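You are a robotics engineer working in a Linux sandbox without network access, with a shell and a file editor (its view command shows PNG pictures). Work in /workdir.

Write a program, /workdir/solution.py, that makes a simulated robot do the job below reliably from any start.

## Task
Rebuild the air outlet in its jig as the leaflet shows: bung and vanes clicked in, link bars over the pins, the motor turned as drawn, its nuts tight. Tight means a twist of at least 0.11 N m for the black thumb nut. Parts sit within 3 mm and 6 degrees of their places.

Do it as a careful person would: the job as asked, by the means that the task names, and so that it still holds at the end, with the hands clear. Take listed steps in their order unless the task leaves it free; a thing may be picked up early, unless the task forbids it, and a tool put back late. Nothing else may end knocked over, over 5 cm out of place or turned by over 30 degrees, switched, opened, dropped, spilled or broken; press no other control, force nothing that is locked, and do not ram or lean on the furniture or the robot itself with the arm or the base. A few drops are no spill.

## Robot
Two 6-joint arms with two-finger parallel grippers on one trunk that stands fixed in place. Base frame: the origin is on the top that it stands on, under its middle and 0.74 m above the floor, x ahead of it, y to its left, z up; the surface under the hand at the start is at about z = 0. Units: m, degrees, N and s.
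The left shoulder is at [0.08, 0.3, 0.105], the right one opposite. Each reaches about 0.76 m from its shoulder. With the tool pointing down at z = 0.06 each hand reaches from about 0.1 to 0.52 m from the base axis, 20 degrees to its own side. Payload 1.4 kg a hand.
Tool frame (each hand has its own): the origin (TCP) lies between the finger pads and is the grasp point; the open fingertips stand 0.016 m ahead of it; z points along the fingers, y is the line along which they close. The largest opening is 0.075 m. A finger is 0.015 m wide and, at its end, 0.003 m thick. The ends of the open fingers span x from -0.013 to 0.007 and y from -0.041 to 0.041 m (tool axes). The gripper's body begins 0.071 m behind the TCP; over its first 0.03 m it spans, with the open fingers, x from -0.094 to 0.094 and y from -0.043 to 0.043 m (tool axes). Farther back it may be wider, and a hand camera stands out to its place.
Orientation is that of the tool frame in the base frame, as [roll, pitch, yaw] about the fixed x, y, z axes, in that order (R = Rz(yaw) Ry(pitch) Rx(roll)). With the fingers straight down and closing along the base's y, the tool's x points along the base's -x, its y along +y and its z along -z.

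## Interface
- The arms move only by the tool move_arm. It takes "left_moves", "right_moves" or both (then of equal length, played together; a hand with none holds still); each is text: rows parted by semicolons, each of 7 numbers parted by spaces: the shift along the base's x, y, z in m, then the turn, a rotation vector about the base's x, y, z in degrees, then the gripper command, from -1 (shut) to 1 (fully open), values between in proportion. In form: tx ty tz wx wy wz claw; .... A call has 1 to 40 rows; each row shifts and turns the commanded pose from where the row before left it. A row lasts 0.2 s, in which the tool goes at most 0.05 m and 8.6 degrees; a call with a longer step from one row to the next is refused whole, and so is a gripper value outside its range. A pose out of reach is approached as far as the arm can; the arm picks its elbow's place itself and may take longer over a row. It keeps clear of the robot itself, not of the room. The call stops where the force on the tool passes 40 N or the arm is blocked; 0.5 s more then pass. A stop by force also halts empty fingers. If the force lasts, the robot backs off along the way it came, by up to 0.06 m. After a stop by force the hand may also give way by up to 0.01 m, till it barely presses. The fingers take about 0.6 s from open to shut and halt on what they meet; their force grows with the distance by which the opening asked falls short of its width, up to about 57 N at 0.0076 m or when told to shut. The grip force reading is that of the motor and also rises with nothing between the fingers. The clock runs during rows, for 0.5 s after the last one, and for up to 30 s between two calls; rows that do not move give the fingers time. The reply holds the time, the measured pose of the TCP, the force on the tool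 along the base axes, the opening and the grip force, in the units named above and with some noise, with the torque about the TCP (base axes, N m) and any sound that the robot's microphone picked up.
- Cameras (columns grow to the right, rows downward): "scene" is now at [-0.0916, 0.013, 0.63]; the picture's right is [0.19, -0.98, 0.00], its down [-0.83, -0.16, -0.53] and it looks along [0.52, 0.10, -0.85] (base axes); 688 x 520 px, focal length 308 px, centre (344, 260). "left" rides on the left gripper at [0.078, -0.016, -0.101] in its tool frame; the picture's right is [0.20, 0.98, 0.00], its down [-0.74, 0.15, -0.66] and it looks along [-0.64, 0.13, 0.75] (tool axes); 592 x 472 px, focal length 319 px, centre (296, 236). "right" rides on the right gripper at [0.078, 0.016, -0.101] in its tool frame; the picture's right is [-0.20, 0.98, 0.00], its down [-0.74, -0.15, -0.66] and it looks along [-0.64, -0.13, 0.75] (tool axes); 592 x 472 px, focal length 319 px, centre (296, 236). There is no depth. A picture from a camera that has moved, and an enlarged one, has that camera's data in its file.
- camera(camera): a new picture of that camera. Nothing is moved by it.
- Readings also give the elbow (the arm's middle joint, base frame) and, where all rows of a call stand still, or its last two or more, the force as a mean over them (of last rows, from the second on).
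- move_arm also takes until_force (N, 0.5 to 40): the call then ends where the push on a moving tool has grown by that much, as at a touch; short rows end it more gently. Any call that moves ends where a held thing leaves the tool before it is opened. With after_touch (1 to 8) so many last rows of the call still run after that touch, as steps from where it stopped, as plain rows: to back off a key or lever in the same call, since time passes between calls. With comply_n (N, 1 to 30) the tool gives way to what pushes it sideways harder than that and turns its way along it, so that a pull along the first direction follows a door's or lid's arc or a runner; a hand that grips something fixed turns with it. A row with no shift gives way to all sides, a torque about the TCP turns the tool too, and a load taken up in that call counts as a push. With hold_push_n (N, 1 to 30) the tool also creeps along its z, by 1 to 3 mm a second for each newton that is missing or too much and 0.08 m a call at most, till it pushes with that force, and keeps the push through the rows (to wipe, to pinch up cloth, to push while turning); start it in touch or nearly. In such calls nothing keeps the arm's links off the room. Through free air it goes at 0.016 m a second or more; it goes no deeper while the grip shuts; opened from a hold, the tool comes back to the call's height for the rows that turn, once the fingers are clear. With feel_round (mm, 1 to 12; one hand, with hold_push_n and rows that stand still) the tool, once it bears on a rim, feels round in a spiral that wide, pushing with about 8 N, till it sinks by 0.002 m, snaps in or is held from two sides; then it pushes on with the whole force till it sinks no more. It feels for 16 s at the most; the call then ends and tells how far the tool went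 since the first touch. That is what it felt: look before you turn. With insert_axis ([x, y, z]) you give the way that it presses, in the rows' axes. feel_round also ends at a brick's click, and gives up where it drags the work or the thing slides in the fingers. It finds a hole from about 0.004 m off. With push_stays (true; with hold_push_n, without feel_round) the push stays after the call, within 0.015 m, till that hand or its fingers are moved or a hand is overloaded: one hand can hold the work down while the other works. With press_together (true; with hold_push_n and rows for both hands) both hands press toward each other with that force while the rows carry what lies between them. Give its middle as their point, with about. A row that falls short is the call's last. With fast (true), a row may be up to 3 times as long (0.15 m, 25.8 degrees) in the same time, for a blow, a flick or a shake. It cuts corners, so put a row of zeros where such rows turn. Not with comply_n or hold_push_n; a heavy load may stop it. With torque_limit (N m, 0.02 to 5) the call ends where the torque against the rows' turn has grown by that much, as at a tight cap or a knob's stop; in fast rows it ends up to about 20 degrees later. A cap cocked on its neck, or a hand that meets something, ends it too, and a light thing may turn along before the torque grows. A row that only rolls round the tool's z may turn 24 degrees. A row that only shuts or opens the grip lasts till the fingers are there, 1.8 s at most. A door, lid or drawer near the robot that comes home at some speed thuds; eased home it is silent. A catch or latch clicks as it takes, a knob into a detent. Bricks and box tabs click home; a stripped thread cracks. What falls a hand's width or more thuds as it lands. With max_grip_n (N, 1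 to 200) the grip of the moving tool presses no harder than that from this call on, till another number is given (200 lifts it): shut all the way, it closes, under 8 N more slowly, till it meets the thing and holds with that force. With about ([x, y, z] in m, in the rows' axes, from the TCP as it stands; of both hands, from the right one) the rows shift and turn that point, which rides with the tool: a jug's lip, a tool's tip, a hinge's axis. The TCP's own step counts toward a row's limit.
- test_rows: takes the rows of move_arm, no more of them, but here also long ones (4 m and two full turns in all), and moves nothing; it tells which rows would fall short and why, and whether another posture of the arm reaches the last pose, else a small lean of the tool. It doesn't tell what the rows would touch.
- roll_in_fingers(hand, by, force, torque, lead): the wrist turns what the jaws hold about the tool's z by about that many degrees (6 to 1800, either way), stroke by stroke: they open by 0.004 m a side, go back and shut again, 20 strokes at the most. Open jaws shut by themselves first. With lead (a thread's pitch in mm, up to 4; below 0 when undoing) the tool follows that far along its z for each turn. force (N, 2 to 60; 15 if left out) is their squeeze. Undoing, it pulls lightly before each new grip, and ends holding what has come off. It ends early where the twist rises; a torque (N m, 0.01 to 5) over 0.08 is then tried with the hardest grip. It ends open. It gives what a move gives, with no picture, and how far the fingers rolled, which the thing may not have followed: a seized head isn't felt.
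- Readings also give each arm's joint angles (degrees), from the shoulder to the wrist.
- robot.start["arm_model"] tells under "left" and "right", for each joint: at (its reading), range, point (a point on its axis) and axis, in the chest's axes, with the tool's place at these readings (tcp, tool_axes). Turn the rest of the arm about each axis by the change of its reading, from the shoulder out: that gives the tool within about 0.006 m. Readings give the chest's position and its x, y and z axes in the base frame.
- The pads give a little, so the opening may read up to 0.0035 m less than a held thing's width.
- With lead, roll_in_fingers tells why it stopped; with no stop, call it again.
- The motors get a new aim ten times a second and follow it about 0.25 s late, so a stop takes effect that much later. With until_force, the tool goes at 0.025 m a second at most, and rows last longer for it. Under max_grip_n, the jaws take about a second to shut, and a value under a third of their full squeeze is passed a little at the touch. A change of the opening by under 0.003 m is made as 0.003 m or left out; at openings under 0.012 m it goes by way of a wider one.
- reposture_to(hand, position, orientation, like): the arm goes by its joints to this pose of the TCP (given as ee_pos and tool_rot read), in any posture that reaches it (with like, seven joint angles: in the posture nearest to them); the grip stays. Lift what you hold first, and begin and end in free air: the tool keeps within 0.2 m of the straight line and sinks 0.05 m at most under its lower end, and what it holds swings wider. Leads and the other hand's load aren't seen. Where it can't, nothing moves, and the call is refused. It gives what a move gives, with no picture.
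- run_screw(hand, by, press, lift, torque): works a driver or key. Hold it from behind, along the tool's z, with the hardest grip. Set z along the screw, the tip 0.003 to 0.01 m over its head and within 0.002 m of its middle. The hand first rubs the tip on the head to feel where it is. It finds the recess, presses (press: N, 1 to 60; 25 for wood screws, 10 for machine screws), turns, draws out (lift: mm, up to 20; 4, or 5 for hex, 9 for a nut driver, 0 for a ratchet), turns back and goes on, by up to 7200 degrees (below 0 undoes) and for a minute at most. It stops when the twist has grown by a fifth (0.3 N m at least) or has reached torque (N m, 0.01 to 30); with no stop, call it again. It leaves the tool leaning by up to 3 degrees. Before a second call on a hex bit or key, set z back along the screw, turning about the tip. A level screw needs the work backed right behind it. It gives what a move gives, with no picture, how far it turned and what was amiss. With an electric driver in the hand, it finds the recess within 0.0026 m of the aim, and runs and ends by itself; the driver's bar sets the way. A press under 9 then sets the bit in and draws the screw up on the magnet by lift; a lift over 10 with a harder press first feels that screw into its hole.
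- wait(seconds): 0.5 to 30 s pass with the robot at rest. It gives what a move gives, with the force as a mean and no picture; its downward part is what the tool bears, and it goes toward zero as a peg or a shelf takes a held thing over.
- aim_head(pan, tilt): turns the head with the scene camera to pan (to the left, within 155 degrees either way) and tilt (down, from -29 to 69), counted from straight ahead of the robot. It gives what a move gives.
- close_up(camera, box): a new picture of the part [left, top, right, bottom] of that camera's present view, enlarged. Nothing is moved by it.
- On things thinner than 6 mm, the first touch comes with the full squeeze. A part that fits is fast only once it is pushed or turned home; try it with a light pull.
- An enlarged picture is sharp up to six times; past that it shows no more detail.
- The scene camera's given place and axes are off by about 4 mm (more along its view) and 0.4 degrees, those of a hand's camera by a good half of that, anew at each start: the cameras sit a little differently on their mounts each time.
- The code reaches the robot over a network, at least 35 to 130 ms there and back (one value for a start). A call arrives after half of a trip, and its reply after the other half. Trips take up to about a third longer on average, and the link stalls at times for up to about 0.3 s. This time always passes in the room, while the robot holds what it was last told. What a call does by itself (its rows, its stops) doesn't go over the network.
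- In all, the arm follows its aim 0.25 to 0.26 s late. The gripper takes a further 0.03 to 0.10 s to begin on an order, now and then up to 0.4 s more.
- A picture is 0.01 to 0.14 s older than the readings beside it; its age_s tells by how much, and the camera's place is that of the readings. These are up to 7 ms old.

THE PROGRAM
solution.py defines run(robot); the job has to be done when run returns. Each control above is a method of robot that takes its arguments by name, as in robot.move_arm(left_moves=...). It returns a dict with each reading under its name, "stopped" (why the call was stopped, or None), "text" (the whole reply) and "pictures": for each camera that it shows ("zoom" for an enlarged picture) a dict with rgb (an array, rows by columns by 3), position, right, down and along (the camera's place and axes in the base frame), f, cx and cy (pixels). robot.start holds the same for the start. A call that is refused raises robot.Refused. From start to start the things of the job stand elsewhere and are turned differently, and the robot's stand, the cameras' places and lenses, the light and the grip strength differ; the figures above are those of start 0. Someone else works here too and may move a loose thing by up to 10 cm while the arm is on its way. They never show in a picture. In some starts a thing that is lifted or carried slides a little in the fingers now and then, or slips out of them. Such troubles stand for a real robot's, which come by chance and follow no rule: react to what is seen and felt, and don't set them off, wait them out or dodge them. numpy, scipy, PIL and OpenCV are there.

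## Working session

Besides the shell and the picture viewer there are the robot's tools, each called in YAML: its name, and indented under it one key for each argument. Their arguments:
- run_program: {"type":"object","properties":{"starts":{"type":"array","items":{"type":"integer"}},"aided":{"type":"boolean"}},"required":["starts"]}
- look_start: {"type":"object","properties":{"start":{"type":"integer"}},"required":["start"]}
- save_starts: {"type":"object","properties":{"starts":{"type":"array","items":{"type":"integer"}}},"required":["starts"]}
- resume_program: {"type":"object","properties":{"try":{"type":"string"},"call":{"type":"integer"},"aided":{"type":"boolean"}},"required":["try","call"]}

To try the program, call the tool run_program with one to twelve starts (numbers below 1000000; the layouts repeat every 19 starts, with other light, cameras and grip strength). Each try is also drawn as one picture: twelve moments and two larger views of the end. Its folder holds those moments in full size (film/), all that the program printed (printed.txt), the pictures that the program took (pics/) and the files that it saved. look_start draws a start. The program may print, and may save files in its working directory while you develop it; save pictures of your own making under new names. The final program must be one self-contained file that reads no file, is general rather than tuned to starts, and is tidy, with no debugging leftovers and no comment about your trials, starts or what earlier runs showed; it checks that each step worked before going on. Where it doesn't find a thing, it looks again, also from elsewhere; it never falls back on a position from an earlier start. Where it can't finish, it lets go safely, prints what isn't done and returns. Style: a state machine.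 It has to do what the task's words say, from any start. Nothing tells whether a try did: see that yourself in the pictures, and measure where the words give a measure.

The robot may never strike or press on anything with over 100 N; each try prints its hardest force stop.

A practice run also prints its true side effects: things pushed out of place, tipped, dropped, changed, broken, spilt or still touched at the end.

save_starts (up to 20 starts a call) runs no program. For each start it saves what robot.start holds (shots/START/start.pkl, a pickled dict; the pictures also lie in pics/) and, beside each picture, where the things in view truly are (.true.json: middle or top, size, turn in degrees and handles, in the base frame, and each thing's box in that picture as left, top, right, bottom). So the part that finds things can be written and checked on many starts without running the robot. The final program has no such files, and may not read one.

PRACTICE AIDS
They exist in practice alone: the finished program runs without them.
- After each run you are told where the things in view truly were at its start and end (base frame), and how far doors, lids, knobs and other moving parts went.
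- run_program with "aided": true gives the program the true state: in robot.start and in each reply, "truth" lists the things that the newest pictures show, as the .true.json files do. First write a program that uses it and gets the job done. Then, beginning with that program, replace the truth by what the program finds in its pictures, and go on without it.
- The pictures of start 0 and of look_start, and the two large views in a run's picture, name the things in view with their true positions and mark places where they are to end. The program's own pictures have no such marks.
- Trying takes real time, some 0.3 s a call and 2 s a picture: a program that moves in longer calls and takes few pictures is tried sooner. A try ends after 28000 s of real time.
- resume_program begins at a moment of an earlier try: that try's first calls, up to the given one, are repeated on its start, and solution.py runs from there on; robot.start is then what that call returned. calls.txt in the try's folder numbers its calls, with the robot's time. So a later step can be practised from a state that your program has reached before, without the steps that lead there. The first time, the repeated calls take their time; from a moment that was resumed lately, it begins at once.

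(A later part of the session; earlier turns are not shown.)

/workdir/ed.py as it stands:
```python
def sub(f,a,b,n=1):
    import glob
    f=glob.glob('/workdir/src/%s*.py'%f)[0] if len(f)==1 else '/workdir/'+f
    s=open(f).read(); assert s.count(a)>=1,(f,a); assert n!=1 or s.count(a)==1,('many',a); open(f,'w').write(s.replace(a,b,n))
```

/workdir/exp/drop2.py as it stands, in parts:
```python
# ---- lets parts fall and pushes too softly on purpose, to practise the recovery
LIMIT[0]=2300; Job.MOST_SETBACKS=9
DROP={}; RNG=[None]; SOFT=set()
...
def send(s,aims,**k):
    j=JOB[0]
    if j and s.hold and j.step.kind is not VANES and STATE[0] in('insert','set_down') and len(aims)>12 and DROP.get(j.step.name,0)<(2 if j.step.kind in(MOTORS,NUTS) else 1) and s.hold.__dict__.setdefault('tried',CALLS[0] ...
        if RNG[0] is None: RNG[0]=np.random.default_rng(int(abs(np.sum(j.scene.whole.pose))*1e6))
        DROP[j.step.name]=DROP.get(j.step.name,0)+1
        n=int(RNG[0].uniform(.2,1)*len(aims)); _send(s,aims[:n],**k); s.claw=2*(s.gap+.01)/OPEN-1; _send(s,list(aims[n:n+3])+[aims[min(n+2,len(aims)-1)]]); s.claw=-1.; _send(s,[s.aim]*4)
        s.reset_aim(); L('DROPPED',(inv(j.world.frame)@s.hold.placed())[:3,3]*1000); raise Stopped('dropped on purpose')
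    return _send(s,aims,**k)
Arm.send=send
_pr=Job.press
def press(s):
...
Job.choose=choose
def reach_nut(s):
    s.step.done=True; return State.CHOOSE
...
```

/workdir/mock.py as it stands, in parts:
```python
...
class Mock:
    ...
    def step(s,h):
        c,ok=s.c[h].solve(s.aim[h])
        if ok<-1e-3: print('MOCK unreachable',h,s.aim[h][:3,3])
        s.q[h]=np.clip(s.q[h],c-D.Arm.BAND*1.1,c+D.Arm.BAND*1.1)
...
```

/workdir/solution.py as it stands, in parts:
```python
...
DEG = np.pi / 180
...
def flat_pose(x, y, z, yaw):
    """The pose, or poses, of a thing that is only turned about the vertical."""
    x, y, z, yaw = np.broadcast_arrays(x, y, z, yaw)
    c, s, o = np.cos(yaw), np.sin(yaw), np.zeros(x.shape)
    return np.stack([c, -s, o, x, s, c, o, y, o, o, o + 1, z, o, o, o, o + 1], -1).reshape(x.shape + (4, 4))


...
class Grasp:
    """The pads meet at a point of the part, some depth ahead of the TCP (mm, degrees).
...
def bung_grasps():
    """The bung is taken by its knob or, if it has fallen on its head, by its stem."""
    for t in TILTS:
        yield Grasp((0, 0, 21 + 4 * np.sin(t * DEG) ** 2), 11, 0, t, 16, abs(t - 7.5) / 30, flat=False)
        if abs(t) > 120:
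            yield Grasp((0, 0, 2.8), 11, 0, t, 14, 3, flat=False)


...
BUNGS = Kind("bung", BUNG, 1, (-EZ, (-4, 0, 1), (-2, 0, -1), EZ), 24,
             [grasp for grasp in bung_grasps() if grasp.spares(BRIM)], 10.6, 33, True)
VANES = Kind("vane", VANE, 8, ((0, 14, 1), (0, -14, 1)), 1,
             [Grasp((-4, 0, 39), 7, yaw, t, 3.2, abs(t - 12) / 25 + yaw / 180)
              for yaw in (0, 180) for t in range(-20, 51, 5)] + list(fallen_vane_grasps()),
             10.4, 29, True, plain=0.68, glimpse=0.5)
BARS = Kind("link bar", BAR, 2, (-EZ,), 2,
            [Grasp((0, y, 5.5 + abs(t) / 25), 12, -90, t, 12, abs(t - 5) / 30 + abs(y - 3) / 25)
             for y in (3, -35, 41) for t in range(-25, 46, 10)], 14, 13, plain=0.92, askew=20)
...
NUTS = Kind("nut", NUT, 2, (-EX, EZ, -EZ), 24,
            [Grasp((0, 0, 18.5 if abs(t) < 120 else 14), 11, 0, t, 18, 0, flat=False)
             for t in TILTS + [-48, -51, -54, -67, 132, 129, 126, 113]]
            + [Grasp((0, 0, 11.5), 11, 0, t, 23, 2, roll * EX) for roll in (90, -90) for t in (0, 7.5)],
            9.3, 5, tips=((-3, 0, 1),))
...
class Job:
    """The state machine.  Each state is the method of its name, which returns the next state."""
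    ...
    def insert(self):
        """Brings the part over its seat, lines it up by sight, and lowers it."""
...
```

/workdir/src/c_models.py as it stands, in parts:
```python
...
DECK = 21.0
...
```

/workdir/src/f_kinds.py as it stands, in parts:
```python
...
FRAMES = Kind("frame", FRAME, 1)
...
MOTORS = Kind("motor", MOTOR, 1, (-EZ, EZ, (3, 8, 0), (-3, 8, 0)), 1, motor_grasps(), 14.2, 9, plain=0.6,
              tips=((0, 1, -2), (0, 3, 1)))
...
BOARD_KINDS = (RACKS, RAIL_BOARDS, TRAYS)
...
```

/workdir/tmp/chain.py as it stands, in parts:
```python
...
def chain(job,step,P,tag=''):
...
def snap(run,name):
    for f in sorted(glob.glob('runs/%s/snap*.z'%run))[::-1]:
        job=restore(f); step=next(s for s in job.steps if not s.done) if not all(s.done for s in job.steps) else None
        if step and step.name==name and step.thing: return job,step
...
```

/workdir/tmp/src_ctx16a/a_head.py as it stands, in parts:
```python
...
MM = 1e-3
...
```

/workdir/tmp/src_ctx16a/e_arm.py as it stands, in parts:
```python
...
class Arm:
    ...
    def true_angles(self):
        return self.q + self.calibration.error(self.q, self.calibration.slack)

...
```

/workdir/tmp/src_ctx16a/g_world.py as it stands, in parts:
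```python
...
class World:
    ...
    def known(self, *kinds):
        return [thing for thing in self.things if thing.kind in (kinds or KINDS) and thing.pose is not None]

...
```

```bash
cd /workdir; python3 - <<'EOF'
from ed import sub
sub('g','''    LEVELS = np.array([0, 5, 8, 17, DECK]) * MM''','''    LEVELS = np.array([0, 5, 8, 17, DECK, DECK + 11]) * MM''')
sub('g','''self.known(FRAMES, *BOARD_KINDS))
''','''self.known(FRAMES, MOTORS, *BOARD_KINDS))
''')
sub('i','''(*BOARD_KINDS, FRAMES) if thing.strayed''','''(*BOARD_KINDS, FRAMES, MOTORS) if thing.strayed''')
sub('j','''        """The part is not where it was: it has to be looked for."""
        thing = self.step.thing
''','''        """The part is not where it was, or hidden from here: it has to be looked for."""
        thing = self.step.thing
        if thing.strayed:
            self.arm.mishaps.append(self.arm.true_angles())
''')
EOF
grep "fit link bar\|DROPPED\|  move " runs/040_start117/log.txt | grep -A14 -m2 "DROPPED" | tail -15| cut -c1-150;  grep "fit link bar\|DROPPED\|  move " runs/040_start121/log.txt | grep -A14 -m2 "DROPPED" | tail -15| cut -c1-150; grep "fit bung\|DROPPED\|  move \|SETB" runs/040_start119/log.txt | grep -A9 -m1 "DROPPED" | cut -c1-150;  grep "fit bung\|DROPPED\|  move \|SETB" runs/040_start122/log.txt | grep -A9 -m1 "DROPPED" | cut -c1-150
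```

```text
 227 DROPPED [ 30.4 162.6 121.7]
 230    fit link bar NO sup 0.61 n62 col 0.44 sh 0.29 at [333.1 244.7  29.7] yaw 23 up 1.00 moved [ 5.3  8.   4.7 -0.4  1.1 -8.6] n058
 230    fit link bar NO sup 0.79 n39 col 0.53 sh 0.16 at [336.9 240.1  25.6] yaw 23 up 1.00 moved [ 6.4  2.4  0.6  4.1 -3.1 -7.9] n059
 231    fit link bar NO sup 1.00 n16 col 0.10 sh 0.10 at [363.5 162.6  22.1] yaw -1 up 1.00 moved [16.7  6.1 -2.9 -0.2  0.   7.6] n060
 231    fit link bar NO sup 0.11 n11 col 0.25 sh 0.26 at [359.  159.9   6.2] yaw 7 up 0.87 moved [-9.6 -5.   2.7 28.7 -4.  -2.4] n061
 234    fit link bar NO sup 0.87 n197 col 0.94 sh 0.76 at [335.9 246.6  17.8] yaw -156 up 1.00 moved [-1.5  5.3 -7.2  1.3 -2.8 -2.5] n062
 234    fit link bar OK sup 0.99 n250 col 0.92 sh 0.97 at [335.1 245.3  20.8] yaw -162 up 0.97 moved [ 0.1  6.9 -4.1 13.5 -5.2 -7.9] n063
 235    fit link bar NO sup 0.71 n155 col 0.75 sh 0.62 at [321.5 280.9  14.8] yaw -156 up 1.00 moved [ 2.  27.3  2.8  0.9 -2.7  2.6] n064
 235    fit link bar NO sup 0.77 n188 col 0.74 sh 0.81 at [322.9 280.2  12.1] yaw -162 up 0.97 moved [ 1.1 29.3  0.2 13.  -4.7 -2.8] n065
 236    fit link bar NO sup 0.67 n56 col 0.79 sh 0.28 at [358.  210.3   6.6] yaw -155 up 1.00 moved [  1.8 -16.9   2.6  -0.    0.3  -1.8] n066
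 236    fit link bar NO sup 0.78 n28 col 0.80 sh 0.19 at [362.  206.9   1.6] yaw -158 up 0.99 moved [ -0.2 -11.5  -2.4   7.6   1.1  -4.8] n067
 239    fit link bar NO sup 0.74 n104 col 0.90 sh 0.53 at [348.  250.6   5.8] yaw -148 up 1.00 moved [ 1.9  4.5  1.8 -0.  -2.7 -3.6] n068
 239    fit link bar NO sup 0.88 n197 col 0.86 sh 0.83 at [334.5 242.3  23. ] yaw 20 up 0.97 moved [ -0.2  -1.6  -1.9 -11.1   6.6 -12.1] n069
 244    fit link bar NO sup 0.75 n165 col 0.77 sh 0.60 at [333.3 244.4  20.3] yaw -158 up 1.00 moved [ 0.9 -9.9 -4.7  0.6 -3.  -3. ] n071
 244    fit link bar NO sup 0.99 n190 col 0.76 sh 0.60 at [332.8 244.1  22.5] yaw -162 up 0.96 moved [ 1.6 -8.8 -2.3 14.8 -5.1 -6.5] n072
 259 DROPPED [ -3.4 258.  148.2]
 262    fit link bar NO sup 0.71 n176 col 0.78 sh 0.62 at [313.  274.   23.1] yaw -83 up 1.00 moved [-1.4 -7.5 11.1  0.8 -1.5 -0.3] n065
 262    fit link bar NO sup 0.62 n160 col 0.70 sh 0.84 at [342.2 277.6  22. ] yaw -83 up 1.00 moved [ 0.2 18.5 10.   0.9 -2.1  0. ] n066
 263    fit link bar NO sup 0.85 n166 col 0.59 sh 0.41 at [266.4 268.2  21. ] yaw -83 up 1.00 moved [-0.6 -4.9  9.   1.7 -1.8  0.7] n067
 263    fit link bar NO sup 1.00 n282 col 0.69 sh 0.57 at [305.6 273.1  22.3] yaw -83 up 0.97 moved [-1.1 35.4 10.4 12.8 -2.   1.1] n068
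 266    fit link bar NO sup 0.78 n89 col 0.64 sh 0.52 at [298.5 272.8  18.4] yaw 101 up 1.00 moved [ 1.1  2.  -6.6 -0.8  0.6  0.1] n069
 266    fit link bar NO sup 1.00 n118 col 0.66 sh 0.55 at [304.9 273.2  22.2] yaw 97 up 0.97 moved [ -1.7  -4.4   1.3 -13.5   2.2  -2.4] n070
 267    fit link bar NO sup 1.00 n9 col 0.36 sh 0.02 at [401.6 308.6  13.3] yaw 111 up 1.00 moved [ 8.  -2.7  1.3 -0.1 -0.  -5.9] n071
 267    fit link bar NO sup 0.38 n26 col 0.92 sh 0.76 at [402.4 297.7   1. ] yaw 111 up 0.85 moved [ -1.9   3.6 -10.4  32.    1.1  -5.9] n072
 268    fit link bar NO sup 0.74 n68 col 0.57 sh 0.41 at [335.3 280.8  15.5] yaw 102 up 1.00 moved [-0.6 14.2 -5.5  1.1  1.5  0.9] n073
 268    fit link bar NO sup 0.60 n54 col 0.78 sh 0.52 at [357.8 283.5  28.7] yaw 101 up 0.89 moved [ -1.2  -6.9   8.1  24.1 -13.2   3.6] n074
 271    fit link bar NO sup 0.71 n214 col 0.93 sh 0.93 at [308.2 273.1  21.8] yaw 93 up 1.00 moved [ 5.4  7.7  9.8 -2.5  1.5  2.6] n075
 271    fit link bar NO sup 0.88 n154 col 0.82 sh 0.72 at [307.1 268.1   9.1] yaw 96 up 0.98 moved [ 1.2  8.5 -2.9 -7.2 -8.5  5.4] n076
 272    fit link bar NO sup 0.56 n144 col 0.64 sh 0.90 at [269.2 269.2  15.5] yaw -88 up 1.00 moved [-2.1 26.8  3.5  0.6 -1.1  6.7] n077
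 272    fit link bar NO sup 0.66 n154 col 0.66 sh 0.88 at [269.3 267.8  12.5] yaw -83 up 0.97 moved [-0.8 27.9  0.6 13.6 -1.2 12.1] n078
  64 DROPPED [  96.5 -209.4  173.2]
  64   SETBACK Stopped('dropped on purpose')
  67    fit bung OK sup 0.84 n170 col 0.96 sh 1.00 at [ 435.9 -100.1   10.1] yaw 20 up -0.25 moved [-0.1  3.8  1.6 15.  -0.8 -3.5] n033
  67   move right relay w14 cost 19.2 to [ 87.4 120.   13.9] lean 33>31
  70    fit bung OK sup 0.88 n177 col 0.98 sh 1.00 at [435.4 -99.9   9.8] yaw 151 up -0.26 moved [0.7 0.1 0.4 0.1 0.9 2.1] n034
  72    fit bung OK sup 0.96 n216 col 0.95 sh 1.00 at [435.7 -99.6   9.7] yaw 155 up -0.25 moved [-0.1  0.1  0.4  0.   0.6  0. ] n035
  76   SETBACK Setback('the fingers shut to 20.0 mm')
  78   move right relay w14 cost 21.5 to [ 87.4 120.   13.9] lean 34>31
  81    fit bung OK sup 0.93 n183 col 0.99 sh 1.00 at [439.7 -99.7  10. ] yaw 155 up -0.26 moved [-1.7 -1.1  3.5  0.8  0.7 -0.1] n036
  83    fit bung OK sup 0.94 n216 col 0.91 sh 1.00 at [440.  -99.8   9.8] yaw 154 up -0.25 moved [-0.1 -0.1  0.3  0.1  0.6  0.4] n037
  82 DROPPED [  72.2 -118.9   87.1]
  82   SETBACK Stopped('dropped on purpose')
  85    fit bung OK sup 0.85 n157 col 0.96 sh 1.00 at [ 432.7 -169.1   10. ] yaw 28 up -0.25 moved [-0.3  5.4  1.2 20.3 -0.8 -5.1] n039
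  85   move right relay w14 cost 16.9 to [ 107.4 -520.    13.9] lean 31>31
  88    fit bung OK sup 0.84 n166 col 0.94 sh 1.00 at [ 431.6 -168.3    9.3] yaw -154 up -0.26 moved [ 1.2  0.9  0.4 -0.1  0.9  0.8] n040
  90    fit bung OK sup 0.98 n223 col 0.87 sh 1.00 at [ 432.3 -168.9   10. ] yaw -151 up -0.25 moved [-0.8 -0.9  0.2 -0.1  0.4  0.1] n041
  92   SETBACK Setback('the fingers shut to 20.1 mm')
  94   move right relay w14 cost 18.8 to [ 107.4 -520.    13.9] lean 33>31
  97    fit bung OK sup 0.87 n168 col 0.95 sh 1.00 at [ 432.1 -170.5    9.7] yaw -100 up -0.25 moved [ 0.7 -1.1 -0.9  0.   0.6 -2.3] n042
  99    fit bung OK sup 1.00 n221 col 0.84 sh 1.00 at [ 432.5 -170.4    9.7] yaw -104 up -0.25 moved [-0.1 -0.2  0.4 -0.   0.3  0.1] n043
```

```bash
cd /workdir; python3 - <<'EOF'
from ed import sub
sub('f','''Grasp((0, 0, 2.8), 11, 0, t, 14, 3, flat=False)''','''Grasp((0, 0, 3 * np.cos(t * DEG) ** 2), 11, 0, t, 14, 3, flat=False)''')
s=open('exp/drop2.py').read()
s=s.replace("LIMIT[0]=2300; Job.MOST_SETBACKS=9","LIMIT[0]=2150; Job.MOST_SETBACKS=8")
s=s.replace("j.step.kind is not VANES and","j.step.kind not in (VANES,BARS) and").replace("2 if j.step.kind in(MOTORS,NUTS) else 1","2 if j.step.kind is MOTORS else 1")
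a=s.index("_pr=Job.press"); b=s.index("def reach_nut")
open('exp/drop3.py','w').write(s[:a]+s[b:])
EOF
cat exp/drop3.py; python3 build.py && python3 dry.py 3 | tail -5; awk 'length>120' solution.py; timeout 100 python3 - <<'EOF'
import sys; sys.argv=['x','c']; sys.path.insert(0,'/workdir/tmp')
from chain import *
job,step=snap('040_start114','drain bung')
chain(job,step,flat_pose(.2,-.25,0,0)@BUNGS.rests[3],'inv')
chain(job,step,flat_pose(.2,-.25,0,0)@BUNGS.rests[0],'up')
EOF
cp -r src tmp/src_ctx16b; python3 build.py exp/dbg.py exp/drop3.py
```

```text
# ---- lets parts fall and pushes too softly on purpose, to practise the recovery
LIMIT[0]=2150; Job.MOST_SETBACKS=8
DROP={}; RNG=[None]; SOFT=set()
_send=Arm.send
def send(s,aims,**k):
    j=JOB[0]
    if j and s.hold and j.step.kind not in (VANES,BARS) and STATE[0] in('insert','set_down') and len(aims)>12 and DROP.get(j.step.name,0)<(2 if j.step.kind is MOTORS else 1) and s.hold.__dict__.setdefault('tried',CALLS[0])==CALLS[0]:
        if RNG[0] is None: RNG[0]=np.random.default_rng(int(abs(np.sum(j.scene.whole.pose))*1e6))
        DROP[j.step.name]=DROP.get(j.step.name,0)+1
        n=int(RNG[0].uniform(.2,1)*len(aims)); _send(s,aims[:n],**k); s.claw=2*(s.gap+.01)/OPEN-1; _send(s,list(aims[n:n+3])+[aims[min(n+2,len(aims)-1)]]); s.claw=-1.; _send(s,[s.aim]*4)
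        s.reset_aim(); L('DROPPED',(inv(j.world.frame)@s.hold.placed())[:3,3]*1000); raise Stopped('dropped on purpose')
    return _send(s,aims,**k)
Arm.send=send
def reach_nut(s):
    s.step.done=True; return State.CHOOSE
Job.reach_nut=reach_nut
2482 lines
The outlet is rebuilt.
3: | bu l(398,-52 l14)>(302,208 l14) c1.2 vl10 c0.3 vl10 c0.3 vl10 c0.5 vl14 c0.6 vr14 c0.9 vr10 c0.5 vr10 c0.3 vr10 c0.3 | li l(256,415 l4)>(335,117 l4) c0.2 | li l(213,387 l14)>(335,-48 l14) c1.2 | mo r(460,-384 l7)>(318,-174 l7) c2.4 | nu l(153,-191 l42)>(336,-173 l48) c4.9 | nu r(504,-266 l14)>(160,-39 l0) c6.9 | nu r(148,-46 l35)>(282,-170 l54) c1.5 t17 sim725 calls 339
inv
      1 right relay w14 c3.0 cost 17.1 to [ 234. -269.   14.] up -0.24 lean 45>31 4s
      1 right relay w16 c2.2 cost 8.5 to [154.  50.   5.] up 0.45 lean 29>18 5s
      1 left final w16 c0.8 cost 1.3 to [301. 264.  10.] up 1.00 lean 35>30 0s
up
      1 right relay w16 c0.2 cost 3.3 to [160.  60.   0.] up 1.00 lean 0>0 5s
      1 left final w16 c0.2 cost 0.2 to [301. 264.  10.] up 1.00 lean 0>0 0s
2637 lines
```

```bash
cd /workdir; ls; cat exp/drop3.py; wc -l solution.py
```

```text
build.py
dev.py
dry.py
ed.py
exp
fit_boards.py
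fit_fingers.py
fit_frame.py
fit_more.py
fit_motor.py
fit_parts.py
fit_vane.py
fit_vane2.py
fr1.py
fr2.py
fr3.py
fr4.py
fr5.py
fr6.py
fr7.py
fr8.py
kin.py
lib0.py
mock.py
mont.py
pics
runs
shots
snap.py
solution.py
src
start0
t1.py
tmp
# ---- lets parts fall and pushes too softly on purpose, to practise the recovery
LIMIT[0]=2150; Job.MOST_SETBACKS=8
DROP={}; RNG=[None]; SOFT=set()
_send=Arm.send
def send(s,aims,**k):
    j=JOB[0]
    if j and s.hold and j.step.kind not in (VANES,BARS) and STATE[0] in('insert','set_down') and len(aims)>12 and DROP.get(j.step.name,0)<(2 if j.step.kind is MOTORS else 1) and s.hold.__dict__.setdefault('tried',CALLS[0])==CALLS[0]:
        if RNG[0] is None: RNG[0]=np.random.default_rng(int(abs(np.sum(j.scene.whole.pose))*1e6))
        DROP[j.step.name]=DROP.get(j.step.name,0)+1
        n=int(RNG[0].uniform(.2,1)*len(aims)); _send(s,aims[:n],**k); s.claw=2*(s.gap+.01)/OPEN-1; _send(s,list(aims[n:n+3])+[aims[min(n+2,len(aims)-1)]]); s.claw=-1.; _send(s,[s.aim]*4)
        s.reset_aim(); L('DROPPED',(inv(j.world.frame)@s.hold.placed())[:3,3]*1000); raise Stopped('dropped on purpose')
    return _send(s,aims,**k)
Arm.send=send
def reach_nut(s):
    s.step.done=True; return State.CHOOSE
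Job.reach_nut=reach_nut
2637 solution.py
```

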